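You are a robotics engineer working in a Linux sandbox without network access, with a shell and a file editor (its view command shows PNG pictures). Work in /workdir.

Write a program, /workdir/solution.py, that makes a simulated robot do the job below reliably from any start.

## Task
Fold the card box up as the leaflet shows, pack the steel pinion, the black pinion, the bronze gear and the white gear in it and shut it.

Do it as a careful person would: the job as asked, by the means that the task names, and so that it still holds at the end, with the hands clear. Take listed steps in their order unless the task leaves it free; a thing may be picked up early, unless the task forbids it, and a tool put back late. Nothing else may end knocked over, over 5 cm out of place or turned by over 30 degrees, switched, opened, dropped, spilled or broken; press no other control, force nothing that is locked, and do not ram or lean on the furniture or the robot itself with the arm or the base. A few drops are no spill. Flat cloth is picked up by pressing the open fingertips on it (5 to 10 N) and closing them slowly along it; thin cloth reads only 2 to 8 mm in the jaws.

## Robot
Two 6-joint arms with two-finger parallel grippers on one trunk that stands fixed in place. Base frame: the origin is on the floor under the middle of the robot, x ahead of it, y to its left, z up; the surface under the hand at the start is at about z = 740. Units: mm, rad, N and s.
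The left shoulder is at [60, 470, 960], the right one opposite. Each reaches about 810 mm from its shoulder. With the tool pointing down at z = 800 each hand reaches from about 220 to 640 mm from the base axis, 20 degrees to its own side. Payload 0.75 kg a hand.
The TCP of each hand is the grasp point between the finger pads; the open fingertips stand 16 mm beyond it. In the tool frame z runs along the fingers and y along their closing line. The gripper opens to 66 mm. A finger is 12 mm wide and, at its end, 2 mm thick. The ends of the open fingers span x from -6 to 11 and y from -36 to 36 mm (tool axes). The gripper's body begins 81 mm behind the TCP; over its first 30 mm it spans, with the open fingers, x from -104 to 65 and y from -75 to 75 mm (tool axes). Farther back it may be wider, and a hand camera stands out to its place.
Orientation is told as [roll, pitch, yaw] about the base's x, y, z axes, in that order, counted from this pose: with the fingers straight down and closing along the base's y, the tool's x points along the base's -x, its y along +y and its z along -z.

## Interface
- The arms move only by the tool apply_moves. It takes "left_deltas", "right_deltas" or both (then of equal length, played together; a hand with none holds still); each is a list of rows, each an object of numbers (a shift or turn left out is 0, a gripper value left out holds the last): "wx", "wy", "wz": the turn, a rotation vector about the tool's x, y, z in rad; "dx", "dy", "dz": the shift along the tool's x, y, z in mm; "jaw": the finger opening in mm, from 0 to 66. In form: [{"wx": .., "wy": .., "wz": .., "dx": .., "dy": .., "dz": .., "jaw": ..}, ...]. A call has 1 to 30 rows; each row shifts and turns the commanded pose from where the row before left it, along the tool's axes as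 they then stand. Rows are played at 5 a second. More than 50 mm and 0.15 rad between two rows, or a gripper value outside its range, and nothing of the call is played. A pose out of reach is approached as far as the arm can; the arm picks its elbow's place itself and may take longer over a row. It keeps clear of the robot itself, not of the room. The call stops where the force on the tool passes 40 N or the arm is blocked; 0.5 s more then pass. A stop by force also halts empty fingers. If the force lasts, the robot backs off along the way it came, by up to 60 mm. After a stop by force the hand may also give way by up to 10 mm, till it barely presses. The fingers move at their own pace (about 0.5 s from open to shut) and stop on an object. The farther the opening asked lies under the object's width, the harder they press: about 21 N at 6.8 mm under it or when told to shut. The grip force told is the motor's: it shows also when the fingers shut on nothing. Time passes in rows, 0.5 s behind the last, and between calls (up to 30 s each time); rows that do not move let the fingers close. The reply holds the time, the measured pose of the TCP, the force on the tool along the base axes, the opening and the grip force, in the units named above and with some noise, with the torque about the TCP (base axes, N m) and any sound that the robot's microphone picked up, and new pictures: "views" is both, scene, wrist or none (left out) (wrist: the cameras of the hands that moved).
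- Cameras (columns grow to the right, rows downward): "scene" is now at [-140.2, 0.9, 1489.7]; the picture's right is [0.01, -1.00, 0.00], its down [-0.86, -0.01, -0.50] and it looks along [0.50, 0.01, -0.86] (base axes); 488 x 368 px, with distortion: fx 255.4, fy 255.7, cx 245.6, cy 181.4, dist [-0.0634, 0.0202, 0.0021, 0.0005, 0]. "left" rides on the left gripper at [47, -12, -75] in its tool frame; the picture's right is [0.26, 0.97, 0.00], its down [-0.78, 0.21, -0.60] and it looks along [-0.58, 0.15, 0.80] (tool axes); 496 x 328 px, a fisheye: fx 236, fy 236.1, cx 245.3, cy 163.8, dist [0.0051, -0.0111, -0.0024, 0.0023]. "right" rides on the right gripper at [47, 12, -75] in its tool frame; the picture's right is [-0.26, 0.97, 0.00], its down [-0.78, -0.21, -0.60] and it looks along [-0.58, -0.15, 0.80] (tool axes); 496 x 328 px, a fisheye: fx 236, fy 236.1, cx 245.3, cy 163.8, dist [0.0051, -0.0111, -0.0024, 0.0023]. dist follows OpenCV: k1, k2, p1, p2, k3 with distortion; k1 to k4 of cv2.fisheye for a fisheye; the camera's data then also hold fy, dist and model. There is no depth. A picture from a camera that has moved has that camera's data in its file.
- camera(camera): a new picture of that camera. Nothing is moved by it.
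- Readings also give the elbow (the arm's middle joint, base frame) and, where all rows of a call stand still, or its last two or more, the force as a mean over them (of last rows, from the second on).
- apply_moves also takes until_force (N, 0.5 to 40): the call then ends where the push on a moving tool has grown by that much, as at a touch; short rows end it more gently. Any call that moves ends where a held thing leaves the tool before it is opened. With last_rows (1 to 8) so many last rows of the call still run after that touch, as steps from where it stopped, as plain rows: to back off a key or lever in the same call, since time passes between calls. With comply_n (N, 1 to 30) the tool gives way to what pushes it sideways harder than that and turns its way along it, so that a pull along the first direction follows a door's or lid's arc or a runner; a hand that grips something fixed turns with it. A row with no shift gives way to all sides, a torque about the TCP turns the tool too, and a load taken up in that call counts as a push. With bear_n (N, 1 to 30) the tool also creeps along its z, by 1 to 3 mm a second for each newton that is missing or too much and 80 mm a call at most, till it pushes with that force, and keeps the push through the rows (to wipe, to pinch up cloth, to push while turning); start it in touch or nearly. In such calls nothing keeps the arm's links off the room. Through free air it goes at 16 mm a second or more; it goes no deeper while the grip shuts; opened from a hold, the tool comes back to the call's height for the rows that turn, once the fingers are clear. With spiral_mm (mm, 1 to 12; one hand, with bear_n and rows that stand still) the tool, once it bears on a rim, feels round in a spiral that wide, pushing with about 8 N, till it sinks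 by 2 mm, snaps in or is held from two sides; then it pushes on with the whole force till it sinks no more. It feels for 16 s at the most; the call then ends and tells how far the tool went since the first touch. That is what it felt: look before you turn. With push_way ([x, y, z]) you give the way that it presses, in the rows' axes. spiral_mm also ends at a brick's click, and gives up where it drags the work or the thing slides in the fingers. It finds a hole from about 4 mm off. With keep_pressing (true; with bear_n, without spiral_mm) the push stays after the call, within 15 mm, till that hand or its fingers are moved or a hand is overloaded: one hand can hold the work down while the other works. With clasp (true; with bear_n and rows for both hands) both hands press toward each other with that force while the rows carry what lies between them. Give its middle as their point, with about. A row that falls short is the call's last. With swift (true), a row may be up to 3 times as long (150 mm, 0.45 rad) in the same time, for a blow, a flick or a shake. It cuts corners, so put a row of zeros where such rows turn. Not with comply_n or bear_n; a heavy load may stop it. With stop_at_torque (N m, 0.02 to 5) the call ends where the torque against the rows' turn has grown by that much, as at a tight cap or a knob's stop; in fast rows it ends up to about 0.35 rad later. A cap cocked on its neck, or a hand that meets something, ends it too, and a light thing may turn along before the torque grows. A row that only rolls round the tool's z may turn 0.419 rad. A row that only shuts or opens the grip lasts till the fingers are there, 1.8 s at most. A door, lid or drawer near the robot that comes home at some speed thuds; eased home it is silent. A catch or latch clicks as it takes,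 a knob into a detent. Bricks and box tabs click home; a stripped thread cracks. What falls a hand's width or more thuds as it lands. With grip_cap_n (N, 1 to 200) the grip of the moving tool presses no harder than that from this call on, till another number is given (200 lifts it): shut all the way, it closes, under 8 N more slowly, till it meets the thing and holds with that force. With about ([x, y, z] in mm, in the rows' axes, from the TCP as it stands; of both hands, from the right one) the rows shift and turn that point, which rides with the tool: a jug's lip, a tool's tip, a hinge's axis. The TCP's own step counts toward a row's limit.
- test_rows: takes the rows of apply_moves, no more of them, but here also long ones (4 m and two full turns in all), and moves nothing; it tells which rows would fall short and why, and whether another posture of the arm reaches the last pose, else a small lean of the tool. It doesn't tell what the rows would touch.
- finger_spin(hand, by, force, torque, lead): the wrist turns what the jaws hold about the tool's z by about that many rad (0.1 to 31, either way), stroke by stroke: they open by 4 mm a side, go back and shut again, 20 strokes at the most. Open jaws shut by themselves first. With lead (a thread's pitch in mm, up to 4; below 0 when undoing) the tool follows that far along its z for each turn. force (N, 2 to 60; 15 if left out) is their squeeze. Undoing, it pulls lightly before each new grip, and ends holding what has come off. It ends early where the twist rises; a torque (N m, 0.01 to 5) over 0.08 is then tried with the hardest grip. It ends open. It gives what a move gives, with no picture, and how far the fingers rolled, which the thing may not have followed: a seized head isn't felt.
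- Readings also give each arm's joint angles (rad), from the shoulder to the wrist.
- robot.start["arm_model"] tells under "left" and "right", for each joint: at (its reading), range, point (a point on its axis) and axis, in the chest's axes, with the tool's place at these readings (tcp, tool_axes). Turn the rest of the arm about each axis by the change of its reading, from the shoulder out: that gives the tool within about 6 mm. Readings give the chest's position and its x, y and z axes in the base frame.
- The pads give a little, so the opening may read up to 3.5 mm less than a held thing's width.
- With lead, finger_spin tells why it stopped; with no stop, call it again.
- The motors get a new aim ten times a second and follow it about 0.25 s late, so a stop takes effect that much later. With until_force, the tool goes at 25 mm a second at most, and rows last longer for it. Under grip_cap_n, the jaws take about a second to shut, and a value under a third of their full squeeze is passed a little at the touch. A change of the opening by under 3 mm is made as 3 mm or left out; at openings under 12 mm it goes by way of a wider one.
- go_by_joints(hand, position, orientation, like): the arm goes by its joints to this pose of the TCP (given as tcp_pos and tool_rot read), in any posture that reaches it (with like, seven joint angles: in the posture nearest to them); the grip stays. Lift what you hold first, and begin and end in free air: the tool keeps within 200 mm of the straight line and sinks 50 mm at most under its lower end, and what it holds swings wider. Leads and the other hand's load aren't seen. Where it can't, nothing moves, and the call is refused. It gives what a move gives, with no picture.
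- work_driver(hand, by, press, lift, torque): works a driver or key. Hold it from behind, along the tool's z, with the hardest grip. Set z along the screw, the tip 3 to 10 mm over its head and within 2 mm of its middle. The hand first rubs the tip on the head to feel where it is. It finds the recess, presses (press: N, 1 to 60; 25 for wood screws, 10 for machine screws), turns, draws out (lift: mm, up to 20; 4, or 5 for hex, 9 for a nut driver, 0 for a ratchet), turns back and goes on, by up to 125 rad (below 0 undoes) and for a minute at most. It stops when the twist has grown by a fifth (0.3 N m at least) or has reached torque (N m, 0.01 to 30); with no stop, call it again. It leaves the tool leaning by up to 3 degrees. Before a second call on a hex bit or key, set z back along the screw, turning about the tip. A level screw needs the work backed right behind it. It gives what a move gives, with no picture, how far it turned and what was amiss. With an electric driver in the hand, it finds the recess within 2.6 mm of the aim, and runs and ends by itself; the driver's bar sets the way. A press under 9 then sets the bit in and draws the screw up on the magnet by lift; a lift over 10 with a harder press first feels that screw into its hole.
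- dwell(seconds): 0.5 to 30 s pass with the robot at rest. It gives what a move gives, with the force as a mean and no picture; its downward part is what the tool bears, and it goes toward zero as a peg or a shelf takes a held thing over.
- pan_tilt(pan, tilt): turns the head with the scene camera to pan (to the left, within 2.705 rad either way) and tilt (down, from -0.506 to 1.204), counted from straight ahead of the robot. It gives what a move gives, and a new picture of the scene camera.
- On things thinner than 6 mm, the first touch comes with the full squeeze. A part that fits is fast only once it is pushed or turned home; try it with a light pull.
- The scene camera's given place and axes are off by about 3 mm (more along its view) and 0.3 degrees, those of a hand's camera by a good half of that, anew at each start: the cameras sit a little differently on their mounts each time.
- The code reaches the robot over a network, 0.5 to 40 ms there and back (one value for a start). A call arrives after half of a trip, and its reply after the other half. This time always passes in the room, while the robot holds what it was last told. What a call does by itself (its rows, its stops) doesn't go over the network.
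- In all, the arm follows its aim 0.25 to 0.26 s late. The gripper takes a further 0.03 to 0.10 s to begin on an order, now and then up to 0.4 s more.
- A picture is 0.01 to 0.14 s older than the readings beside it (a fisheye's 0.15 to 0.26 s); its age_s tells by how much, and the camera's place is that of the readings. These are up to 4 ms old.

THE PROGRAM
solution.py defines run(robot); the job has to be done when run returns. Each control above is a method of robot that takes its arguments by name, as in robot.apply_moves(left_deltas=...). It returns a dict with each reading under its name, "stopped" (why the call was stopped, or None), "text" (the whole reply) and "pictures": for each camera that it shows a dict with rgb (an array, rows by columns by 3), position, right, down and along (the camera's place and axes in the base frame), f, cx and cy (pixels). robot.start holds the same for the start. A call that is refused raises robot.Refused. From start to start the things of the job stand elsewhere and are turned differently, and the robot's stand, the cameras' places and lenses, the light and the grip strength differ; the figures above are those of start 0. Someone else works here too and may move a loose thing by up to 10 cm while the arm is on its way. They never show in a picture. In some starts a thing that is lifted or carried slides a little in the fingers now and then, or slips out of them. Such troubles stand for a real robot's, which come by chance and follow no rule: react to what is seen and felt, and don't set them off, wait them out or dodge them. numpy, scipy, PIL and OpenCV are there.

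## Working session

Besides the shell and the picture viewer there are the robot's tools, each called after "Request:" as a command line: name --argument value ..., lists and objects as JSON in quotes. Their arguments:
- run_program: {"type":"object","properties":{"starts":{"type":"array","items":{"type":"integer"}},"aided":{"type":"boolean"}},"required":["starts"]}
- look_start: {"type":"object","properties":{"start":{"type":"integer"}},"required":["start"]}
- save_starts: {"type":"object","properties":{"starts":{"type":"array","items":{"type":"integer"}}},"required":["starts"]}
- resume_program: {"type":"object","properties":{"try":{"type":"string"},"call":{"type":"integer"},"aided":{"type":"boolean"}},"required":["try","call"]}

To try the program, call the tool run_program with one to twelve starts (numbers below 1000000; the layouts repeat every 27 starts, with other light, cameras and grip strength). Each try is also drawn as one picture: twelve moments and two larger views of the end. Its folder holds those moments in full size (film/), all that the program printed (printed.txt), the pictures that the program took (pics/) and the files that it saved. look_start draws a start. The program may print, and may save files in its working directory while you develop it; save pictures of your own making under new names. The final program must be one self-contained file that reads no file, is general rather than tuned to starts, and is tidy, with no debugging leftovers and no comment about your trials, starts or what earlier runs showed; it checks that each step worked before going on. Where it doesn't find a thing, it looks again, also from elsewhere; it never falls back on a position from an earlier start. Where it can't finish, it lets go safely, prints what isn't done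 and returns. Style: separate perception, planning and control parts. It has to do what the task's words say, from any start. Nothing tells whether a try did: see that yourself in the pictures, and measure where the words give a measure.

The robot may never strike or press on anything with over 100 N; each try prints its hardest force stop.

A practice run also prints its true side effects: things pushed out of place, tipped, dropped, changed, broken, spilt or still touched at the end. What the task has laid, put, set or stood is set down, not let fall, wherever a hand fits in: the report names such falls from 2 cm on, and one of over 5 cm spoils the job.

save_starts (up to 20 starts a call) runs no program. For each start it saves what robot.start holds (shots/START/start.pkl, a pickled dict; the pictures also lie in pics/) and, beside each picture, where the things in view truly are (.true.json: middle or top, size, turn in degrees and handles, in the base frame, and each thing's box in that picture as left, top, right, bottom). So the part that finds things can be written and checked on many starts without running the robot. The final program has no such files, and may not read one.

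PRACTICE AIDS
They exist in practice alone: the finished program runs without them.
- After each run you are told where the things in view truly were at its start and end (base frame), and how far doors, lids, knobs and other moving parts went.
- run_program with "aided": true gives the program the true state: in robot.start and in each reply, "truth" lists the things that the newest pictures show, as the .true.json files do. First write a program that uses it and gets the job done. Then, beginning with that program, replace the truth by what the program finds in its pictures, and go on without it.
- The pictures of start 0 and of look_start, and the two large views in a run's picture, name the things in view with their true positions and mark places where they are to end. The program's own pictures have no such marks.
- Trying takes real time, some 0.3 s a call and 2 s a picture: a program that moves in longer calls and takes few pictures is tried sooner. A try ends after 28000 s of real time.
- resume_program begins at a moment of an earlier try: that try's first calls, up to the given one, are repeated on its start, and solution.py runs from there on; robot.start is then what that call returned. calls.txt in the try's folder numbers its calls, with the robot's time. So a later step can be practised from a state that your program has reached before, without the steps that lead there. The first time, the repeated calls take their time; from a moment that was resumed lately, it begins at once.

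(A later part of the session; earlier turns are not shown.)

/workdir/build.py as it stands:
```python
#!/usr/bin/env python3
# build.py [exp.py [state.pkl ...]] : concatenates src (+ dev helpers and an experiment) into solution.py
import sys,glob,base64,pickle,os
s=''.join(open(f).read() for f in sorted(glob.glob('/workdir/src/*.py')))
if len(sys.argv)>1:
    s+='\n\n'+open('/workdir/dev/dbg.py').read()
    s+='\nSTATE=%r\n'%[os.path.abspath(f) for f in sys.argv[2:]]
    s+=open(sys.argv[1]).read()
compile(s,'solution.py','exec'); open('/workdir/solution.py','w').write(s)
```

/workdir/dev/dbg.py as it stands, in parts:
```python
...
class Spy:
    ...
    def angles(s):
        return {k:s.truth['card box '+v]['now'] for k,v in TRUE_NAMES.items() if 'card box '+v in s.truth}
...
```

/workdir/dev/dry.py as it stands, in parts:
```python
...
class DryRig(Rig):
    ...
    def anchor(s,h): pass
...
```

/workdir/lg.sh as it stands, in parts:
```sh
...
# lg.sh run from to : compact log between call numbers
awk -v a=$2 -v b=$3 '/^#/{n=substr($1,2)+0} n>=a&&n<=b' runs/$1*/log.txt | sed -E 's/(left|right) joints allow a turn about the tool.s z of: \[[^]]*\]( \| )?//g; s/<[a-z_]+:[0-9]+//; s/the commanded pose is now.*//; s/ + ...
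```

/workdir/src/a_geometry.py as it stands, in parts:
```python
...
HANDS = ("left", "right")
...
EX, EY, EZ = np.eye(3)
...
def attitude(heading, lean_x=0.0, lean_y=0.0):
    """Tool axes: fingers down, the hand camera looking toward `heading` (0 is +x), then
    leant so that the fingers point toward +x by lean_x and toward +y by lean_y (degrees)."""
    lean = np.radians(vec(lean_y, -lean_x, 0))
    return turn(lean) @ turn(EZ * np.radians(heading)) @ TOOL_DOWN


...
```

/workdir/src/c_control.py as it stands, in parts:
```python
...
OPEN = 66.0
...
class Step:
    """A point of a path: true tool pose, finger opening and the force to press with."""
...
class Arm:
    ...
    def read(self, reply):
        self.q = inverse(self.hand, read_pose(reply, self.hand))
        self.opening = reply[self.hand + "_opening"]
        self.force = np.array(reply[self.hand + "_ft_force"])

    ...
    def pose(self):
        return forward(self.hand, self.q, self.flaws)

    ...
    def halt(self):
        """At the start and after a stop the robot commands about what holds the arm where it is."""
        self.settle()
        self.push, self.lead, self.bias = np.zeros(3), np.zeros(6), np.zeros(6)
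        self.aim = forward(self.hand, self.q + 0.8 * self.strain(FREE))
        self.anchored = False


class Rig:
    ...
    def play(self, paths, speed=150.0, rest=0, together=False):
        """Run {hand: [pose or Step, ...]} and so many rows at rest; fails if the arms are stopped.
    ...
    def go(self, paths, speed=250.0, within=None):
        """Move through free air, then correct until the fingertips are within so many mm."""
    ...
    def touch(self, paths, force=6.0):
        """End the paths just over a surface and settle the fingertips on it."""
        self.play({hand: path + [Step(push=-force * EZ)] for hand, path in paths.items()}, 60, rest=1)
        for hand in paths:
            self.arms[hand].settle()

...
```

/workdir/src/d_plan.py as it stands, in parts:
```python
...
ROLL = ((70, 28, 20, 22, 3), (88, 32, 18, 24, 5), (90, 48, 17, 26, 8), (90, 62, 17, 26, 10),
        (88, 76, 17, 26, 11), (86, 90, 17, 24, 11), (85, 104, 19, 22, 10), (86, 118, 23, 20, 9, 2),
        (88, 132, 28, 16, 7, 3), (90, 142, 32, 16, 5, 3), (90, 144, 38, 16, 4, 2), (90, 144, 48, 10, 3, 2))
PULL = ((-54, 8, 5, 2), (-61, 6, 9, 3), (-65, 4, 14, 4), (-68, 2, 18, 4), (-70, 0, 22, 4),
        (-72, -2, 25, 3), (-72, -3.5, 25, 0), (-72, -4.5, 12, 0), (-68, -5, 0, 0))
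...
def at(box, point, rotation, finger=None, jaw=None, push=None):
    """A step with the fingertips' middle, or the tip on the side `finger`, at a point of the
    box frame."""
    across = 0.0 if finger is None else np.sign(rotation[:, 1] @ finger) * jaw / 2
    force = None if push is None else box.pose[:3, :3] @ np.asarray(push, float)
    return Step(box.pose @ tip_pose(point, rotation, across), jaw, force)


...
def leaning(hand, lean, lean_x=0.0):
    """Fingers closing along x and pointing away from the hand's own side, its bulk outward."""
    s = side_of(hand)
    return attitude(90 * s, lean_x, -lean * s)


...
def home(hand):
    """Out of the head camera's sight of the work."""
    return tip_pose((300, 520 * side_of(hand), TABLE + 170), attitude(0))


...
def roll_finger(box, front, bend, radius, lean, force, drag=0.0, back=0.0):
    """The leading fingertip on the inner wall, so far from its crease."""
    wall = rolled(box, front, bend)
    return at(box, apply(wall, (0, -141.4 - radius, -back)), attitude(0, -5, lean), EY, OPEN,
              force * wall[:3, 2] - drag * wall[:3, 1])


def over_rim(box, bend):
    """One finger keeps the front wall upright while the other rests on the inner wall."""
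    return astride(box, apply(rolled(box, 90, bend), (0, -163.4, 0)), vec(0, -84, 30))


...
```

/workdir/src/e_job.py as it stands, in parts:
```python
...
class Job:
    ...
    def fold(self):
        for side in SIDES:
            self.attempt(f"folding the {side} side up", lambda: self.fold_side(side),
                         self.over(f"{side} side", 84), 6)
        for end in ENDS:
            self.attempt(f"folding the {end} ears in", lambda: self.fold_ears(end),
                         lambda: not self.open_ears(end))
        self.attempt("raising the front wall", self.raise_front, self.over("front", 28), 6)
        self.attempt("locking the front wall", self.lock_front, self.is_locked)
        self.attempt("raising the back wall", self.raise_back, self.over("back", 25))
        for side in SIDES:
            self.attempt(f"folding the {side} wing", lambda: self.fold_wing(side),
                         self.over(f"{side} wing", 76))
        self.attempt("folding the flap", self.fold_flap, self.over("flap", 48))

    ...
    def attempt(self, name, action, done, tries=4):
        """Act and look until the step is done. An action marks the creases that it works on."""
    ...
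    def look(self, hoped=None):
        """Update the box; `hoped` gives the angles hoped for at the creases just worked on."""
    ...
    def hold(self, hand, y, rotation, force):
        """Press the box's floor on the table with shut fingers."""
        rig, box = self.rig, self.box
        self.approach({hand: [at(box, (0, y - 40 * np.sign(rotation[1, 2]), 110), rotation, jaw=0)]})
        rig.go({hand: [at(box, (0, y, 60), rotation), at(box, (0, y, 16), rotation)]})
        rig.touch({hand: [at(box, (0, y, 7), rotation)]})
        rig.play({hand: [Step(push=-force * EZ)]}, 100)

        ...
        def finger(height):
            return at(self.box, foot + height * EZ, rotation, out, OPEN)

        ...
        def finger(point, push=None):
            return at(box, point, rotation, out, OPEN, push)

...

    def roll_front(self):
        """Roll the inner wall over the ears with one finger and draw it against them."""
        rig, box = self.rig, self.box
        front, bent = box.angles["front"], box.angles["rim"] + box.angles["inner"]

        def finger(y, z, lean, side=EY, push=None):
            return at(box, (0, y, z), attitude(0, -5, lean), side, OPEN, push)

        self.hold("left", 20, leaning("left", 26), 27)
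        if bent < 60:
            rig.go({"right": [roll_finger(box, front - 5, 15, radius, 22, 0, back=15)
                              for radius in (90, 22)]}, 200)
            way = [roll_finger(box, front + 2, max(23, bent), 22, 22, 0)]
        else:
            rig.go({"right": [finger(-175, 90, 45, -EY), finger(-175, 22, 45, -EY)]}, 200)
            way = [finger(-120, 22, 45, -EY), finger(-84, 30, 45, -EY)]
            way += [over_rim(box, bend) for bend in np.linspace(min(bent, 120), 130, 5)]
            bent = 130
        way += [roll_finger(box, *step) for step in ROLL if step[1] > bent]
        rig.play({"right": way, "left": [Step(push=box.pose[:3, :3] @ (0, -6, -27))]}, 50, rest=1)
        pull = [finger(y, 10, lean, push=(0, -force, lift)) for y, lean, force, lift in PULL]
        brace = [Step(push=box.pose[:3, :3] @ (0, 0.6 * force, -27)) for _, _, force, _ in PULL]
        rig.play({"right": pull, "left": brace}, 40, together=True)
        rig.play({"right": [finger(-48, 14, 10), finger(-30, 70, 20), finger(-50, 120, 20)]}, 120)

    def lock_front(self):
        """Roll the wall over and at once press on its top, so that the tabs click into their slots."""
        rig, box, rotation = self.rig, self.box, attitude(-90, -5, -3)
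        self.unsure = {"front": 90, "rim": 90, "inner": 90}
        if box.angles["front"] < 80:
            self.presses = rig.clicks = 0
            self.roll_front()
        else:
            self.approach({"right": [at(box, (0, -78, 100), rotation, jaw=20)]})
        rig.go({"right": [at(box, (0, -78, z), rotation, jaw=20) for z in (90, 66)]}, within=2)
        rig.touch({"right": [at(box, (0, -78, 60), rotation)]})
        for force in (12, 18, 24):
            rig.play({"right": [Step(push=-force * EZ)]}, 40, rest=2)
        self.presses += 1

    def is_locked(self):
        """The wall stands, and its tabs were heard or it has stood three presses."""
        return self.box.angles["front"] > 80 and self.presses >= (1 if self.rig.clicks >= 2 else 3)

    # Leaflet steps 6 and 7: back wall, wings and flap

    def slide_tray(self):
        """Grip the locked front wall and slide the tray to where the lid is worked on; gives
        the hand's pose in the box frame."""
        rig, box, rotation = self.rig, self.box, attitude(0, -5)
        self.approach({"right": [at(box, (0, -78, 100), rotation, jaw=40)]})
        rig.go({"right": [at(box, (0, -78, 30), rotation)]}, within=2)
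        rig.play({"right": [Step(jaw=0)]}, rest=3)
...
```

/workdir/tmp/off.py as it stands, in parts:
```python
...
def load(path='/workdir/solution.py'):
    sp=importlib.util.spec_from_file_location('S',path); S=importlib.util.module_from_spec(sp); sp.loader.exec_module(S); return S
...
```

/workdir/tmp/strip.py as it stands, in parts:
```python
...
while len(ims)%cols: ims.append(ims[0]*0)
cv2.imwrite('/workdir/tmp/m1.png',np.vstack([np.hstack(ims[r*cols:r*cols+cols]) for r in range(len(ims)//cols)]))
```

```bash
cd /workdir; sed -E 's/<[a-z_]+:[0-9]+//' runs/080_start1033/log.txt | cut -c1-200 | tail -n +6
```

```text
#429 peek:1221 pic right  
#430 peek:1222  R(-98,-548,168) e(0,2,-2) F(-8,2,-3) j66  
   LOOK (376,32,1.5) err(0.5,-0.4,-0.8) Fr=90 Rim=90[+20] In=90[-18] fS=92 fB=88 fF=84[-6?] nS=87[-3] nB=87 nF=87 
       {'front': 89.8, 'rim': 69.6, 'inner': 108.5}
#431   R(1,-80,98) e(1,-1,-2) F(-11,-13,-1) j20  
PRESS -78 -3 0
#432   R(0,-79,64) e(0,0,-2) F(3,3,4) j20  
#433   R(-2,-79,61) e(-2,-1,-5) F(13,16,-5) j20  
#434   R(1,-79,66) e(1,0,0) F(-1,0,-6) j20  
#435   R(0,-80,58) e(0,-1,-2) F(-4,-5,6) j20  
       {'front': 89.8, 'rim': 69.8, 'inner': 108.3}
#436   R(0,-80,58) e(0,0,-0) F(-7,-10,10) j20  
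       {'front': 89.7, 'rim': 70.0, 'inner': 108.0}
#437   R(0,-80,58) e(0,0,-0) F(-7,-9,14) j20  
       {'front': 89.7, 'rim': 70.2, 'inner': 107.9}
#438   R(0,-80,58) e(0,0,-0) F(0,1,22) j20  
       {'front': 89.7, 'rim': 70.3, 'inner': 107.7}
#439   R(1,-78,61) e(1,2,2) F(-2,-4,-5) j20  
       {'front': 89.8, 'rim': 70.0, 'inner': 107.9}
#440   R(-1,-78,72) e(0,0,-3) F(0,0,-6) j20  
       {'front': 89.8, 'rim': 70.0, 'inner': 107.9}
PRESS -76 -3 0
#441   R(-1,-77,66) e(-1,0,0) F(0,0,3) j20  
#442   R(-2,-77,58) e(-2,-1,-2) F(9,11,13) j20  
       {'front': 89.8, 'rim': 70.1, 'inner': 107.8}
#443   R(-2,-77,58) e(0,0,-0) F(7,9,17) j20  
       {'front': 89.7, 'rim': 70.2, 'inner': 107.6}
#444   R(-2,-77,58) e(0,0,-0) F(8,11,22) j20  
       {'front': 89.7, 'rim': 70.3, 'inner': 107.4}
#445   R(-1,-77,58) e(0,0,-0) F(8,8,27) j20  
       {'front': 89.7, 'rim': 70.4, 'inner': 107.2}
#446   R(-2,-76,62) e(0,1,4) F(0,-1,-4) j20  
       {'front': 89.7, 'rim': 70.1, 'inner': 107.6}
#447   R(-1,-78,68) e(-1,-1,-7) F(-1,0,-6) j20  
       {'front': 89.7, 'rim': 70.1, 'inner': 107.6}
PRESS -74 -3 0
#448   R(0,-76,63) e(0,-2,-3) F(2,2,4) j20  
#449   R(-1,-74,64) e(-1,0,-2) F(-1,-2,-6) j20  
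#450   R(-1,-75,58) e(-1,0,-2) F(-1,-2,12) j20  
       {'front': 89.8, 'rim': 70.1, 'inner': 107.5}
#451   R(-1,-75,58) e(0,0,-0) F(8,12,18) j20  
       {'front': 89.7, 'rim': 70.3, 'inner': 107.2}
#452   R(-1,-75,58) e(0,0,-0) F(6,8,22) j20  
       {'front': 89.7, 'rim': 70.4, 'inner': 107.1}
#453   R(-1,-75,58) e(0,0,-0) F(-3,-4,23) j20 In=107 
       {'front': 89.7, 'rim': 70.5, 'inner': 107.0}
#454   R(-2,-74,60) e(-1,1,1) F(1,1,-3) j20  
       {'front': 89.7, 'rim': 70.1, 'inner': 107.3}
#455   R(0,-76,69) e(0,-1,-6) F(-1,0,-6) j20  
       {'front': 89.7, 'rim': 70.1, 'inner': 107.3}
PRESS -76 -10 0
#456   R(0,-80,64) e(0,-3,-2) F(-3,-5,3) j20  
#457   R(-1,-78,61) e(-1,-2,-5) F(2,2,-4) j20  
#458   R(1,-76,67) e(1,1,1) F(-1,-1,-5) j20  
#459   R(-1,-77,64) e(-1,0,-2) F(14,19,-3) j20  
#460   R(0,-75,68) e(0,1,2) F(-3,-4,-4) j20  
#461   R(-1,-78,59) e(-1,-1,-1) F(1,1,7) j20  
       {'front': 89.7, 'rim': 70.1, 'inner': 107.3}
#462   R(-1,-78,58) e(0,0,-0) F(-9,-11,10) j20  
       {'front': 89.7, 'rim': 70.4, 'inner': 106.9}
#463   R(0,-78,58) e(0,0,-0) F(1,3,18) j20  
       {'front': 89.7, 'rim': 70.5, 'inner': 106.7}
#464   R(-1,-78,58) e(0,0,-0) F(-2,-2,22) j20  
       {'front': 89.7, 'rim': 70.6, 'inner': 106.6}
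#465   R(1,-75,64) e(2,2,5) F(-3,-4,-4) j20  
       {'front': 89.7, 'rim': 70.1, 'inner': 107.0}
#466   R(-1,-77,69) e(-1,-1,-6) F(-1,0,-6) j20  
       {'front': 89.7, 'rim': 70.1, 'inner': 107.0}
#467 let_go:1283  R(-1,-77,70) e(-1,-1,-5) F(0,0,-6) j20  
#468 let_go:1285  R(-97,-549,171) e(1,0,1) F(1,0,-7) j66  
#469 look:1231 pic scene  
#470 peek:1221  R(-121,-43,128) e(0,-1,-2) F(-2,-14,-1) j66  
#471 peek:1221 pic right  
#472 peek:1222  R(-97,-547,169) e(1,2,-1) F(-8,2,-4) j66  
   LOOK (376,32,1.5) err(0.4,-0.5,-0.8) Fr=90 Rim=90[+20] In=90[-17] fS=92 fB=88 fF=84[-6?] nS=87[-3] nB=87 nF=87 
       {'front': 89.7, 'rim': 70.1, 'inner': 107.0}
end
== 472 t859 end
```

```bash
cd /workdir; cat tmp/ed.py; cat > tmp/e1.py <<'E'
import sys; sys.path.insert(0,'/workdir/tmp')
p='/workdir/src/e_job.py'; s=open(p).read()
a=s.index('    def roll_front(self):'); b=s.index('    # Leaflet steps 6 and 7')
new='''    def roll_front(self):
        """Roll the inner wall over the ears with one finger."""
        rig, box = self.rig, self.box
        front, bent = box.angles["front"], box.angles["rim"] + box.angles["inner"]
        if bent < 60:
            rig.go({"right": [roll_finger(box, front - 5, 15, radius, 22, 0, back=15)
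                              for radius in (90, 22)]}, 200)
            way = [roll_finger(box, front + 2, max(23, bent), 22, 22, 0)]
        else:
            rig.go({"right": [mid_finger(box, -175, z, 45, -EY) for z in (90, 22)]}, 200)
            way = [mid_finger(box, -120, 22, 45, -EY), mid_finger(box, -84, 30, 45, -EY)]
            way += [over_rim(box, bend) for bend in np.linspace(min(bent, 120), 130, 5)]
            bent = 130
        way += [roll_finger(box, *step) for step in ROLL if step[1] > bent]
        rig.play({"right": way, "left": [Step(push=box.pose[:3, :3] @ (0, -6, -27))]}, 50, rest=1)

    def draw_in(self):
        """Draw the inner wall against the ears, so that its tabs come over their slots."""
        rig, box = self.rig, self.box
        pull = [mid_finger(box, y, 10, lean, push=(0, -force, lift)) for y, lean, force, lift in PULL]
        brace = [Step(push=box.pose[:3, :3] @ (0, 0.6 * force, -27)) for _, _, force, _ in PULL]
        rig.play({"right": pull, "left": brace}, 40, together=True)
        rig.play({"right": out_of_tray(box)}, 120)

    def lock_front(self):
        """Roll the wall over, draw it in and at once press on its top, so that the tabs click home."""
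        rig, box, rotation = self.rig, self.box, attitude(-90, -5, -3)
        self.unsure = {"front": 90, "rim": 90, "inner": 90}
        self.hold("left", 20, leaning("left", 26), 27)
        if box.angles["front"] < 80:
            self.presses = rig.clicks = 0
            self.roll_front()
        else:
            rig.go({"right": out_of_tray(box)[::-1]}, 200, 2)
        self.draw_in()
        rig.go({"right": [at(box, (0, -78, z), rotation, jaw=20) for z in (90, 66)]}, within=2)
        rig.touch({"right": [at(box, (0, -78, 60), rotation)]})
        for force in (12, 18, 24):
            rig.play({"right": [Step(push=-force * EZ)]}, 40, rest=2)
        self.presses += 1

    def is_locked(self):
        """The wall stands, and its tabs were heard or it has been drawn in and pressed four times."""
        return self.box.angles["front"] > 80 and self.presses >= (1 if self.rig.clicks >= 2 else 4)

'''
s=s[:a]+new+s[b:]
s=s.replace('self.attempt("locking the front wall", self.lock_front, self.is_locked)','self.attempt("locking the front wall", self.lock_front, self.is_locked, 6)')
open(p,'w').write(s)
p='/workdir/src/d_plan.py'; s=open(p).read()
s=s.replace('''def over_rim(box, bend):''','''def mid_finger(box, y, z, lean, side=EY, push=None):
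    """One of the open fingers at a point in the box's middle plane."""
    return at(box, (0, y, z), attitude(0, -5, lean), side, OPEN, push)


def out_of_tray(box):
    """From astride the front wall's foot to above it."""
    return [mid_finger(box, -48, 14, 10), mid_finger(box, -30, 70, 20), mid_finger(box, -50, 120, 20)]


def over_rim(box, bend):''')
open(p,'w').write(s)
E
python3 tmp/e1.py; cat > dev/l3.py <<'E'
STOP_AT='folding the far wing'; MOST=6
def reanchor(job):
    for h,a in job.rig.arms.items():
        a.read(job.rig.robot.start); a.halt(); job.rig.anchor(h)
    job.rig.go({h:[home(h)] for h in HANDS})
def script(job):
    reanchor(job); job.rig.clicks=0
    job.look({"front":90,"rim":90,"inner":90}); job.fold()
E
./build.py dev/l3.py runs/078_start1033/state_423.pkl
```

```text
def sub(f,pairs):
    s=open(f).read()
    for a,b in pairs:
        assert s.count(a)==1,(f,a,s.count(a))
        s=s.replace(a,b)
    open(f,'w').write(s)
```

Request:
resume_program --try "077_start1033" --call 413 --aided true

```text
start 1033: the program ran to its end; ended at 950 s after 72 calls; force stops 0; side effects: none; picture: runs/081_start1033/film.png
truly, at the start (base frame, mm): card box middle [332.0, -46.0, 741.0], turned 11.0 degrees; steel pinion middle [472.0, 158.0, 749.0], turned 116.0 degrees; card box inside top [332.0, -44.0, 743.0], turned 11.0 degrees; black pinion middle [499.0, 48.0, 749.0], turned -167.0 degrees; bronze gear middle [491.0, -34.0, 749.0], turned -73.0 degrees; white gear middle [495.0, -233.0, 749.0], turned -177.0 degrees; card box front wall middle [354.0, -152.0, 741.0], turned to 0.0 degrees (shut 90.0, open 0.0); card box wall top middle [360.0, -181.0, 741.0], turned to 0.0 degrees (shut 90.0, open 0.0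); card box inner wall middle [366.0, -210.0, 741.0], turned to 0.0 degrees (shut 90.0, open 0.0); card box left front ear middle [248.0, -172.0, 741.0], turned to -0.0 degrees (shut 90.0, open 0.0); card box back wall middle [311.0, 61.0, 741.0], turned to -0.0 degrees (shut 90.0, open 0.0); card box lid middle [291.0, 161.0, 741.0], turned to 0.0 degrees (shut 90.0, open 0.0); card box right back ear middle [417.0, 81.0, 742.0], turned to 0.0 degrees (shut 90.0, open 0.0); card box right lid wing middle [385.0, 184.0, 741.0], turned to 0.0 degrees (shut 90.0, open 0.0); card box left side middle [226.0, -67.0, 742.0], turned to -0.0 degrees (shut 90.0, open 0.0); card box right front ear middle [460.0, -130.0, 741.0], turned to 0.0 degrees (shut 90.0, open 0.0)
truly, at the end (base frame, mm): card box middle [361.0, 9.0, 741.0], turned -1.0 degrees; steel pinion middle [561.0, 462.0, 749.0], turned 117.0 degrees; card box inside top [361.0, 11.0, 743.0], turned -1.0 degrees; black pinion middle [483.0, 454.0, 749.0], turned -179.0 degrees; bronze gear middle [578.0, -377.0, 749.0], turned -73.0 degrees; white gear middle [557.0, -461.0, 749.0], turned -176.0 degrees; card box lid flap middle [366.0, 257.0, 896.0], turned to -18.1 degrees (shut 90.0, open 0.0); card box lid middle [364.0, 184.0, 831.0], turned to 4.5 degrees (shut 90.0, open 0.0); card box left lid wing middle [287.0, 174.0, 848.0], turned to 89.6 degrees (shut 90.0, open 0.0); card box right lid wing middle [462.0, 185.0, 834.0], turned to 0.1 degrees (shut 90.0, open 0.0); card box back wall middle [363.0, 111.0, 759.0], turned to 41.2 degrees (shut 90.0, open 0.0)
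truly, parts that move: card box front wall turns from 90 (shut) to 0 (open) degrees: 0 at the start, 0 to 90.3 on the way, 89.5 at the end; card box wall top turns from 90 (shut) to 0 (open) degrees: 0 at the start, 0 to 92.3 on the way, 90.8 at the end; card box inner wall turns from 90 (shut) to 0 (open) degrees: 0 at the start, 0 to 108.5 on the way, 88.5 at the end; card box left front ear turns from 90 (shut) to 0 (open) degrees: -0 at the start, -0 to -0 on the way, -0 at the end; card box back wall turns from 90 (shut) to 0 (open) degrees: -0 at the start, -0.1 to 90.5 on the way, 41.2 at the end; card box lid turns from 90 (shut) to 0 (open) degrees: 0 at the start, -1.4 to 20.2 on the way, 4.5 at the end; card box right back ear turns from 90 (shut) to 0 (open) degrees: 0 at the start, 0 to 90 on the way, 86.7 at the end; card box right lid wing turns from 90 (shut) to 0 (open) degrees: 0 at the start, 0 to 0.2 on the way, 0.1 at the end
stopped at folding the far wing
calls 495 pics 9 t 950 real 183 {}
```

```bash
cd /workdir; sed -E 's/<[a-z_]+:[0-9]+//' runs/081_start1033/log.txt | cut -c1-200 | tail -n +8 | grep -v "pic scene\|let_go\|peek" | head -50
```

```text
   LOOK (376,32,1.5) err(0.4,-0.3,-0.8) Fr=90 Rim=90[+20] In=90[-18] fS=92 fB=88 fF=83[-6?] nS=87[-3] nB=87 nF=87 
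== 430 t797 locking the front wall
#431 approach:1259  L(2,60,107) e(1,0,-3) F(-6,7,2) j0  
#433 hold:1281  L(0,22,14) e(-1,3,-2) F(2,-2,3) j0  
#434 hold:1282  L(-1,24,4) e(-2,3,-3) F(-2,2,10) j0  
#435 hold:1283  L(-1,24,4) e(0,0,-0) F(1,-1,22) j0  
#436 lock_front:1654  R(-2,-81,9) e(-2,0,1) F(-9,-11,3) j66  
#437 lock_front:1654  R(0,-80,8) e(0,0,-0) F(-10,-11,3) j66  
#438 draw_in:1642  L(-1,26,4) e(-1,1,-0) F(8,-7,26) j0 R(3,-99,13) e(-1,-1,-0) F(-3,-5,3) j66 box(373,28,0,0) Rim=75 In=104 
#439 draw_in:1643  R(2,-80,106) e(-2,-1,-3) F(10,11,-4) j66  
#440 lock_front:1656  R(3,-76,65) e(-1,0,-1) F(2,2,4) j20  
#441 lock_front:1657  R(3,-77,57) e(-1,-1,-3) F(5,5,11) j20 Rim=81 In=98 heard: click, click
#442 lock_front:1659  R(3,-77,57) e(0,0,-0) F(2,2,15) j20  
#443 lock_front:1659  R(3,-77,56) e(0,0,-1) F(5,5,18) j20 Rim=87 In=92 
#444 lock_front:1659  R(3,-76,56) e(0,0,-2) F(5,5,25) j20 Rim=92 In=87 
   LOOK (374,30,0.2) err(0.2,-1.1,-0.1) Fr=89 Rim=90 In=90[+3] fS=92 fB=87 fF=83[-7?] nS=87[-3] nB=87 nF=87 
== 452 t851 raising the back wall
#453 approach:1259  R(0,-79,100) e(0,0,0) F(-11,-13,-0) j39  
#455 slide_tray:1673  R(0,-79,29) e(0,0,-1) F(2,1,5) j39  
#456 slide_tray:1674  R(0,-79,28) e(0,-1,-2) F(6,5,8) j8  
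#457 slide_tray:1679  R(0,-79,28) e(1,-1,-2) F(11,13,-4) j8 box(360,12,0,0) 
#458 raise_back:1703  L(1,323,28) e(-4,-1,-1) F(-2,1,6) j66  
#459 raise_back:1703  L(6,324,30) e(1,0,1) F(9,-1,-6) j66  
#460 raise_back:1704  R(-1,-82,28) e(-1,-2,-2) F(8,10,-4) j8 box(359,10,0,9) 
#461 raise_back:1705  L(3,282,27) e(0,2,-2) F(-6,3,6) j66  
#462 raise_back:1706  R(0,-79,28) e(0,-2,-2) F(-7,-10,14) j8 box(360,11,0,0) Lid=4 
#463 raise_back:1708  L(1,11,210) e(1,2,-2) F(-9,11,-2) j28 Bk=90 Lid=20 fB=90 
#464 raise_back:1709  L(0,11,211) e(0,2,-2) F(2,-1,2) j28 R(-1,-79,28) e(0,-2,-2) F(4,5,10) j8  
#465 raise_back:1709 dwell R(-1,-79,28) e(0,-2,-2) F(3,3,8) j8  
#466 raise_back:1711  L(1,177,198) e(0,0,-1) F(10,-6,-1) j50 Lid=9 fB=88 
#467 raise_back:1712  L(1,177,268) e(0,1,0) F(0,-1,-5) j50 Bk=40 Lid=7 
   LOOK (362,12,-0.5) err(1.2,-1.0,-0.8) Fr=89 Rim=90 In=90 Bk=37 Lid=10[+3] Fl=-2 fS=92 fB=88 fF=84[-6?] nS=87[-3?] nB=87 nF=87 
== 472 t896 folding the near wing
#473 approach:1259  R(1,-33,110) e(0,-2,0) F(-6,-9,2) j0  
#475 hold:1281  R(-3,7,12) e(-5,-2,-4) F(-2,-3,4) j0  
#476 hold:1282  R(-4,6,5) e(-5,-2,-2) F(-9,-11,12) j0  
#477 hold:1283  R(-4,6,5) e(0,0,-0) F(10,13,23) j0  
#478 fold_wing:1721  L(-106,204,115) e(1,2,-3) F(-4,6,3) j49  
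#479 fold_wing:1721  L(-106,201,120) e(1,0,2) F(2,1,-6) j49  
#480 twist:1569  L(-105,201,121) e(1,-1,3) F(2,0,-1) j2  
#481 twist:1573  L(-54,190,129) e(-5,4,-2) F(-16,11,6) j2 Lid=15 Fl=-29 nW=146 
#482 twist:1573  L(-53,193,127) e(-5,4,-2) F(-14,10,7) j2 Lid=12 Fl=-37 nW=150 
#483 twist:1574  L(-52,193,127) e(-5,4,-2) F(0,3,6) j2 R(-4,6,4) e(1,-2,-1) F(4,6,27) j0  
#484 twist:1574 dwell L(-53,194,127) e(-4,4,-2) F(0,2,3) j2 R(-4,6,5) e(1,-3,-0) F(3,3,26) j0 box(361,9,-1,0) Lid=8 
#485 twist:1576  L(-56,187,133) e(-2,2,-1) F(7,-2,1) j2 Fl=-18 nW=138 
#486 twist:1576  L(-62,183,137) e(0,3,-2) F(8,-3,0) j2 Lid=5 nW=122 
#487 twist:1576  L(-69,181,139) e(1,3,-1) F(9,-4,1) j2 nW=106 
#488 twist:1576  L(-77,180,141) e(2,3,-0) F(11,-5,-2) j2 Lid=1 nW=90 
#489 twist:1578  L(-79,177,142) e(0,0,1) F(8,-6,-3) j26 Lid=4 
#490 fold_wing:1723  L(-80,243,215) e(-1,-1,-0) F(0,-2,-7) j26 Bk=41 
```

```bash
cd /workdir; P=runs/077_start1033/pics; ls $P | grep png | awk -F_ '$1>=600 && $1<=700' | tr '\n' ' '; python3 - <<'E'
import cv2,glob,os,numpy as np
P='/workdir/runs/077_start1033/pics'
fs=[f for f in sorted(glob.glob(P+'/*_scene.png')) if 615<=int(os.path.basename(f)[:3])<=680][:9]
ims=[]
for f in fs:
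    im=cv2.imread(f)[40:260,70:400]; im=cv2.resize(im,None,fx=1.5,fy=1.5,interpolation=cv2.INTER_CUBIC); cv2.putText(im,os.path.basename(f)[:3],(3,14),0,0.5,(0,0,255),1); ims.append(im)
while len(ims)%3: ims.append(ims[0]*0)
cv2.imwrite('/workdir/tmp/m1.png',np.vstack([np.hstack(ims[r*3:r*3+3]) for r in range(len(ims)//3)]))
E
for d in runs/067_* runs/076_*; do awk '/== .*packing/{p=1} /== .*shutting/{p=0} /LOOK/{l=$2} /== .*packing/{printf "%s ", l} END{print ""}' $d/log.txt; done
```

```text
603_scene.png 605_scene.png 625_scene.png 627_right.png 634_scene.png 645_scene.png 647_left.png 654_scene.png 664_scene.png 666_right.png 673_scene.png 684_scene.png 686_scene.png 693_scene.png 695_right.png 698_scene.png 700_left.png (363,15,0.2) (364,15,0.1) (364,15,0.1) (364,16,0.1) (363,16,0.1) 
(359,9,-0.2) (359,9,-0.2) (359,9,-0.3) (359,9,-0.3) (359,9,-0.3) 
(357,17,1.0) (357,17,0.9) (358,17,1.0) (358,17,1.0) (358,17,1.0) 
(360,11,-0.5) (349,11,0.3) (348,11,0.2) (349,10,0.2) 
(369,27,0.9) (369,26,0.9) (369,26,0.9) (369,27,0.9) 
(363,12,0.7) (363,12,0.6) (363,12,0.6) (363,12,0.6) 
(356,11,-0.9) (356,11,-0.9) (356,11,-0.9) (356,11,-0.8) 
(357,9,-0.2) (357,9,-0.2) (357,9,-0.2) (357,9,-0.3) 
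(357,8,0.8) (358,8,0.8) (358,8,0.8) (358,8,0.8) 
(359,15,-0.9) (359,15,-0.9) (359,15,-0.9) (359,15,-0.9) 
(360,7,0.5) (360,7,0.4) (360,7,0.4) (360,7,0.4) 
(363,12,-0.3) (363,12,-0.2) (363,12,-0.2) (363,12,-0.2) (363,12,-0.2) (363,12,-0.2) 
(360,7,0.9) (360,7,0.9) (361,7,0.9) (361,7,0.9) (361,8,0.8) (362,7,1.2) (362,7,1.2) (362,7,1.2) 
(362,12,-0.3) (362,11,-0.3) (362,12,-0.3) (362,12,-0.3) (362,12,-0.2) (362,12,-0.3) 
(357,12,0.0) (357,12,0.0) (358,12,0.1) (358,12,0.1) (358,12,0.1) (358,12,0.1) 
(359,9,0.4) (359,9,0.4) (359,9,0.4) (359,9,0.4) (359,9,0.5) (359,9,0.5) (359,9,0.5) 
```

View /workdir/tmp/m1.png

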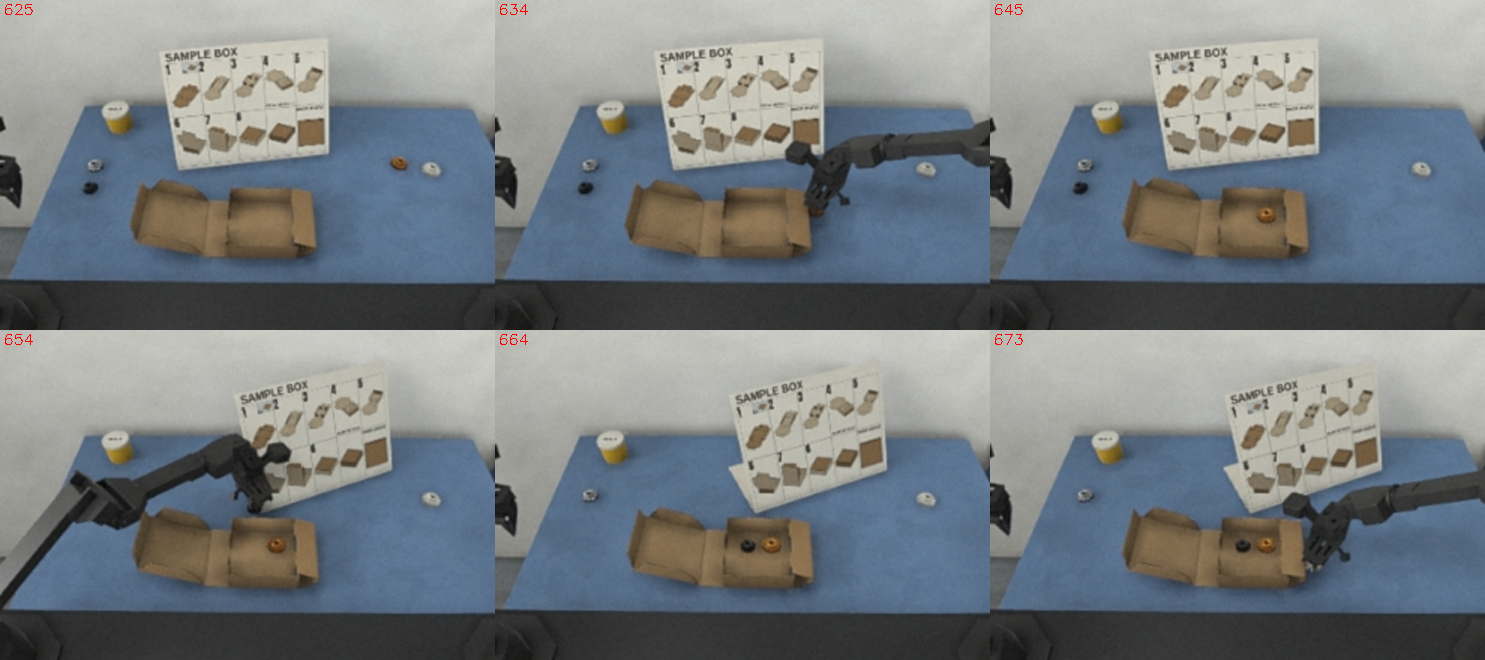

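```bash
cd /workdir; ls shots | tr '\n' ' '; python3 - <<'E'
import json,glob
f=glob.glob('/workdir/shots/0/pics/*scene.true.json') or glob.glob('/workdir/shots/*/pics/*scene*.true.json')
d=json.load(open(f[0])); 
print(f[0]); print([t['name'] for t in (d if isinstance(d,list) else d.get('things',d))])
E
cat tmp/off.py; sed -n 267,350p src/b_perception.py; cat dev/dry.py | head -80
```

```text
0 1 10 11 12 13 14 15 16 17 18 19 2 20 21 22 23 24 25 26 3 4 5 6 7 8 9 /workdir/shots/0/pics/000_scene.true.json
['card box', 'steel pinion', 'card box inside', 'black pinion', 'bronze gear', 'white gear', 'card box front wall', 'card box wall top', 'card box inner wall', 'card box left front ear', 'card box left side', 'card box right front ear', 'card box lid', 'card box back wall', 'card box right side', 'card box left lid wing']
import sys,json,cv2,numpy as np,glob,os
sys.path.insert(0,'/workdir')
import importlib.util
def load(path='/workdir/solution.py'):
    sp=importlib.util.spec_from_file_location('S',path); S=importlib.util.module_from_spec(sp); sp.loader.exec_module(S); return S
def data(f):
    d=json.load(open(f[:-4]+'.json')); d['rgb']=cv2.imread(f)[...,::-1].copy(); return d
def convex_cover(mask):
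    """The least convex region that holds a mask, specks aside."""
    cover = np.zeros(mask.shape, np.uint8)
    points = cv2.findNonZero(cv2.morphologyEx(np.uint8(mask), cv2.MORPH_OPEN, np.ones((7, 7))))
    return cover if points is None else cv2.fillConvexPoly(cover, cv2.convexHull(points), 1)


def dark_on_floor(view, box):
    """How dark the box's floor is, short of its shaded corners. A black gear has the card's hue there."""
    def square(half, height):
        corners = apply(box.pose, [(x, y, height) for x, y in mirrored([(half, half), (half, -half)])])
        return cv2.fillPoly(np.zeros(light.shape, np.uint8), [np.int32(view.project(corners))], 1) > 0

    light = view.colour.sum(-1)
    floor = square(56, 10) & square(76, 56)
    return floor * (0.6 - light / np.median(light[floor])) / 0.12 if floor.any() else 0.0


def foreign_share(view, box, pixels):
    """For a grid over the table: how much a cell differs from the mat or the card that should
    be there, and whether that can be told (on the table, and not on the card's outline)."""
    card = view.silhouette(box)
    off_mat = (0.7 - view.warmth / np.median(view.warmth[view.hue < -0.7])) / 0.35
    off_card = np.maximum((np.abs(view.hue - 1.35) - 0.7) / 0.25, dark_on_floor(view, box))
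    border = cv2.morphologyEx(card, cv2.MORPH_GRADIENT, np.ones((3, 3)))
    table = convex_cover(sample(np.where(card, view.kind, -view.kind), pixels) > 0.9)
    return (sample(np.clip(np.where(card, off_card, off_mat), 0, 1), pixels),
            sample(np.float32(border == 0), pixels) * cv2.erode(table, np.ones((7, 7))))


def leaflet_in(view, pixels, foreign, known):
    """The cells of a 2 mm grid that a pale thing, much wider than a gear, covers."""
    light = sample(view.colour.sum(-1), pixels)
    pale = (foreign > 0.3) & (cv2.blur(light, (15, 15)) > 0.6 * np.average(light, weights=known + 1e-9))
    return cv2.morphologyEx(np.uint8(pale), cv2.MORPH_OPEN, np.ones((25, 61)))


def find_gears(view, box, eager=False):
    """Middles of round things of a gear's size that lie on the mat or the card, best first.
    An eager search also finds those that touch the leaflet, but may take its corners for gears."""
    def mean(amount, zone):
        return cv2.filter2D(amount, -1, np.float32(zone / zone.sum()))

    def share(amount, zone):
        return mean(amount, zone) / np.maximum(mean(known, zone), 0.7)

    cell = 2.0
    grid, pixels = view.table_grid((100, -660), (900, 660), cell, 7)
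    foreign, known = foreign_share(view, box, pixels)
    _, patches, sizes, _ = cv2.connectedComponentsWithStats(np.uint8(foreign > 0.3))
    bulk = np.where(sizes[:, cv2.CC_STAT_AREA] * cell ** 2 > 9000, 2.5, 0.8).astype(np.float32)[patches]
    if eager:
        known = known * (1 - leaflet_in(view, pixels, foreign, known))
    foreign = foreign * known
    radius = np.hypot(*np.mgrid[-22:23, -22:23]) * cell
    ring = (radius > 32) & (radius < 41)
    score = share(foreign, radius < 18) - share(foreign * bulk, ring)
    score[(np.abs(grid - (425, 0)) > (260, 600)).any(-1) | (mean(known - foreign, ring) < 0.35)] = 0
    peaks = []
    while score.max() > 0.45:
        peaks.append(grid[np.unravel_index(score.argmax(), score.shape)])
        score[np.linalg.norm(grid - peaks[-1], axis=-1) < 30] = 0
    return centred(peaks, grid[foreign > 0], foreign[foreign > 0])


def centred(middles, cells, weights):
    """Each middle moved to that of the cells which are nearest to it; no gear keeps two."""
    for _ in range(5 if middles else 0):
        gap, nearest = cKDTree(middles).query(cells)
        shares = [weights * (nearest == k) * (gap < 29) for k in range(len(middles))]
        middles = []
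        for middle in (share @ cells / share.sum() for share in shares if share.any()):
            if all(np.linalg.norm(middle - other) > 31 for other in middles):
                middles.append(middle)
    return middles


def bare_spots(view, box):
    """Places on the table with room for a gear, and how many mm of bare mat lie all round them."""
    cell = 4.0
    grid, pixels = view.table_grid((200, -640), (760, 640), cell)
    bare = np.uint8((sample(view.hue, pixels) < -0.6) & (foreign_share(view, box, pixels)[0] < 0.3))
    room = cv2.distanceTransform(np.pad(bare, 1), cv2.DIST_L2, 5)[1:-1, 1:-1] * cell
    return grid[room > 36], room[room > 36]
# offline kinematic dry run: python3 dev/dry.py [filter] [x y yaw]
import sys,glob,pickle,functools
exec(''.join(open(f).read() for f in sorted(glob.glob('/workdir/src/*.py')))); exec(open('/workdir/dev/dbg.py').read())
DRY=True; STATE=None; hand_cloud=functools.lru_cache(None)(hand_cloud)
ONLY=sys.argv[1] if len(sys.argv)>1 else ''
def arm_cloud(h,q,jaw):
    T=forward(h,q); C=hand_cloud(round(jaw/4)*4); P=apply(T,C); w=T[:3,3]-200*T[:3,2]
    r=turn(EZ*-side_of(h)*q[0])@turn(EY*q[1]); e=shoulder(h)+r@vec(59.5,0,300)
    u=unit(e-w); a=unit(np.cross(u,EZ)); b=np.cross(u,a); s=np.arange(0,300,15)[:,None,None]; t=(np.arange(8)*np.pi/4)[None,:,None]
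    F=(w+u*s+32*(a*np.cos(t)+b*np.sin(t))).reshape(-1,3)
    return np.vstack([P,F]),np.r_[C[:,2],np.full(len(F),-300)]
def panel_gap(box,P):
    out={}; Fr=box.panel_frames()
    for n,(_,_,_,o) in PANELS.items():
        L=apply(np.linalg.inv(box.pose@Fr[n]),P); o=np.array(o); lo,hi=np.r_[o.min(0),0],np.r_[o.max(0),CARD]
        out[n]=np.linalg.norm(np.maximum(0,np.maximum(lo-L,L-hi)),axis=1)
    return out
class DryRig(Rig):
    def __init__(s):
        super().__init__(type('R',(),dict(start=pickle.load(open('/workdir/shots/0/start.pkl','rb')),n=0))()); s.time=0; s.calls=0
        for a in s.arms.values():
            def aim_for(q,push,a=a,f=a.aim_for):
                r=f(q,push); a.q=q.copy(); a.trace=getattr(a,'trace',[])+[q.copy()]; return r
            a.aim_for=aim_for
    def _send(s,rows):
        n=max(len(getattr(s.arms[h],'trace',[])) for h in rows); m=len(next(iter(rows.values()))); s.time+=m/5+0.6; s.calls+=1
        log=[{h:((a.trace[k],rows[h][min(m-1,k*m//n)]['jaw']) if h in rows else (a.q,a.jaw)) for h,a in s.arms.items()} for k in range(n)]
        for h in rows:
            if not all(0<=r['jaw']<=66 for r in rows[h]) or len(rows[h])>30: print('BAD ROWS',len(rows[h]),max(r['jaw'] for r in rows[h]))
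        for a in s.arms.values(): a.trace=[]; a.opening=max(a.jaw,20 if s.gear else 0)
        s.reply=dict(stopped=None,text='')
        f=sys._getframe(1); o=[]
        while f:
            if isinstance(f.f_locals.get('self'),Job) and f.f_code.co_name not in('attempt','do','fold','<lambda>'): o.append('%s:%d'%(f.f_code.co_name,f.f_lineno))
            f=f.f_back
        if o and o[0].startswith(('twist','slide_tray')):
            for h in rows: s.arms[h].opening=max(s.arms[h].opening,3.5)
        if ONLY not in s.job.doing: return
        box=s.job.shown or s.job.box
        hh=pl=tb=999; reach=0; near={}; q4=[9,0]; roll=0; leaf=0
        for row in log:
            C={h:arm_cloud(h,*row[h]) for h in HANDS}
            hh=min(hh,cKDTree(C['left'][0]).query(C['right'][0],distance_upper_bound=60)[0].min())
            for h in rows:
                P,z=C[h]
                pl=min(pl,np.maximum(P[:,0]-165,P[:,2]-845).min()); tb=min(tb,P[z<-30,2].min()-740); q=row[h][0]
                T=forward(h,q); reach=max(reach,stretch(h,T)); q4=[min(q4[0],q[4]),max(q4[1],q[4])]; roll=max(roll,abs(q[3]),abs(q[5])); leaf=max(leaf,P[:,0].max())
                for n,d in panel_gap(box,P).items():
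                    for part,m in (('t',z>-20),('B',z<=-20)):
                        if d[m].min()<(4 if part=='t' else 10): k=h[0]+part+':'+SHORT.get(n,n); near[k]=min(near.get(k,99),d[m].min())
        bad=[t for t,c in (('hands %.0f'%hh,hh<25),('plate %.0f'%pl,pl<15),('table %.0f'%tb,tb<12),('reach %.0f'%reach,reach>585),('q4 %.2f-%.2f'%tuple(q4),q4[0]<.4 or q4[1]>2.1),('roll %.2f'%roll,roll>2.8),('xmax %.0f'%leaf,leaf>620)) if c]
        if bad or near: print('  ','<'.join(o[:2]),' '.join(bad),'|',' '.join('%s=%.0f'%kv for kv in near.items()))
    gear=False
    def wait(s,t,**k): s.time+=t
    def anchor(s,h): pass
    def turn_head(s,*a): pass
    def picture(s,n,path=None):
        if path: s.play({n:path},300,rest=3)
class DryJob(Job):
    def __init__(s): 
        Job.__init__(s,type('R',(),dict(start=pickle.load(open('/workdir/shots/0/start.pkl','rb'))))()); s.spy=type('S',(),dict(log=lambda *a:0))(); s.rig=DryRig(); s.rig.job=s; s.shown=None
    def attempt(s,name,action,done,*a):
        outer=s.doing; s.doing=name; s.unsure={}; print(name,'t %.0f calls %d'%(s.rig.time,s.rig.calls))
        try: action()
        except Failure as e: print('FAILURE',e)
        s.shown=s.box.folded(s.unsure); s.let_go(); s.look(s.unsure); s.shown=None; s.doing=outer
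    def look(s,unsure=None):
        s.box=s.box.folded(unsure or {})
        if any('side' in n or 'ear' in n for n in unsure or {}): s.inspect((0,70*(1 if s.box.place[1]>0 else -1),0))
        elif max((unsure or {}).get('front',0),(unsure or {}).get('lid',0))>80: s.inspect((60,-80,50),25)
    def clear_gears(s): pass
    def approach(s,p,v=250): s.rig.go(p,v)
if __name__=='__main__':
    J=DryJob(); J.box=Box((float(sys.argv[2]),float(sys.argv[3]),np.radians(float(sys.argv[4]))) if len(sys.argv)>2 else (381,28,0))
    J.doing='survey'; J.rig.go({h:[home(h)] for h in HANDS})
    for h in HANDS:
        for p in survey_poses(h,J.box): J.rig.go({h:[p]},300)
        J.rig.go({h:[home(h)]},300)
    J.fold()
    for g in ((540,400),(500,-420),(540,330),(550,-330)):
```

```bash
cd /workdir; cat > tmp/lf.py <<'E'
import cv2,glob,os,numpy as np,sys
ims=[]
for d in sorted(sum((glob.glob('/workdir/runs/'+p) for p in sys.argv[1:]),[])):
    fs=sorted(glob.glob(d+'/pics/*_scene.png'))
    a=cv2.imread(fs[3]).astype(int); b=cv2.imread(fs[-1]).astype(int)
    ga,gb=(cv2.cvtColor(x.astype(np.uint8),cv2.COLOR_BGR2GRAY) for x in (a,b))
    im=np.dstack([gb,gb,ga])[50:200,110:370]; im=np.ascontiguousarray(im)
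    cv2.putText(im,os.path.basename(d),(3,12),0,0.4,(0,255,255),1); ims.append(im)
c=6
while len(ims)%c: ims.append(ims[0]*0)
cv2.imwrite('/workdir/tmp/m1.png',np.vstack([np.hstack(ims[r*c:r*c+c]) for r in range(len(ims)//c)]))
E
python3 tmp/lf.py '071_*' '075_*' '077_*'
```

```text
(no output)
```

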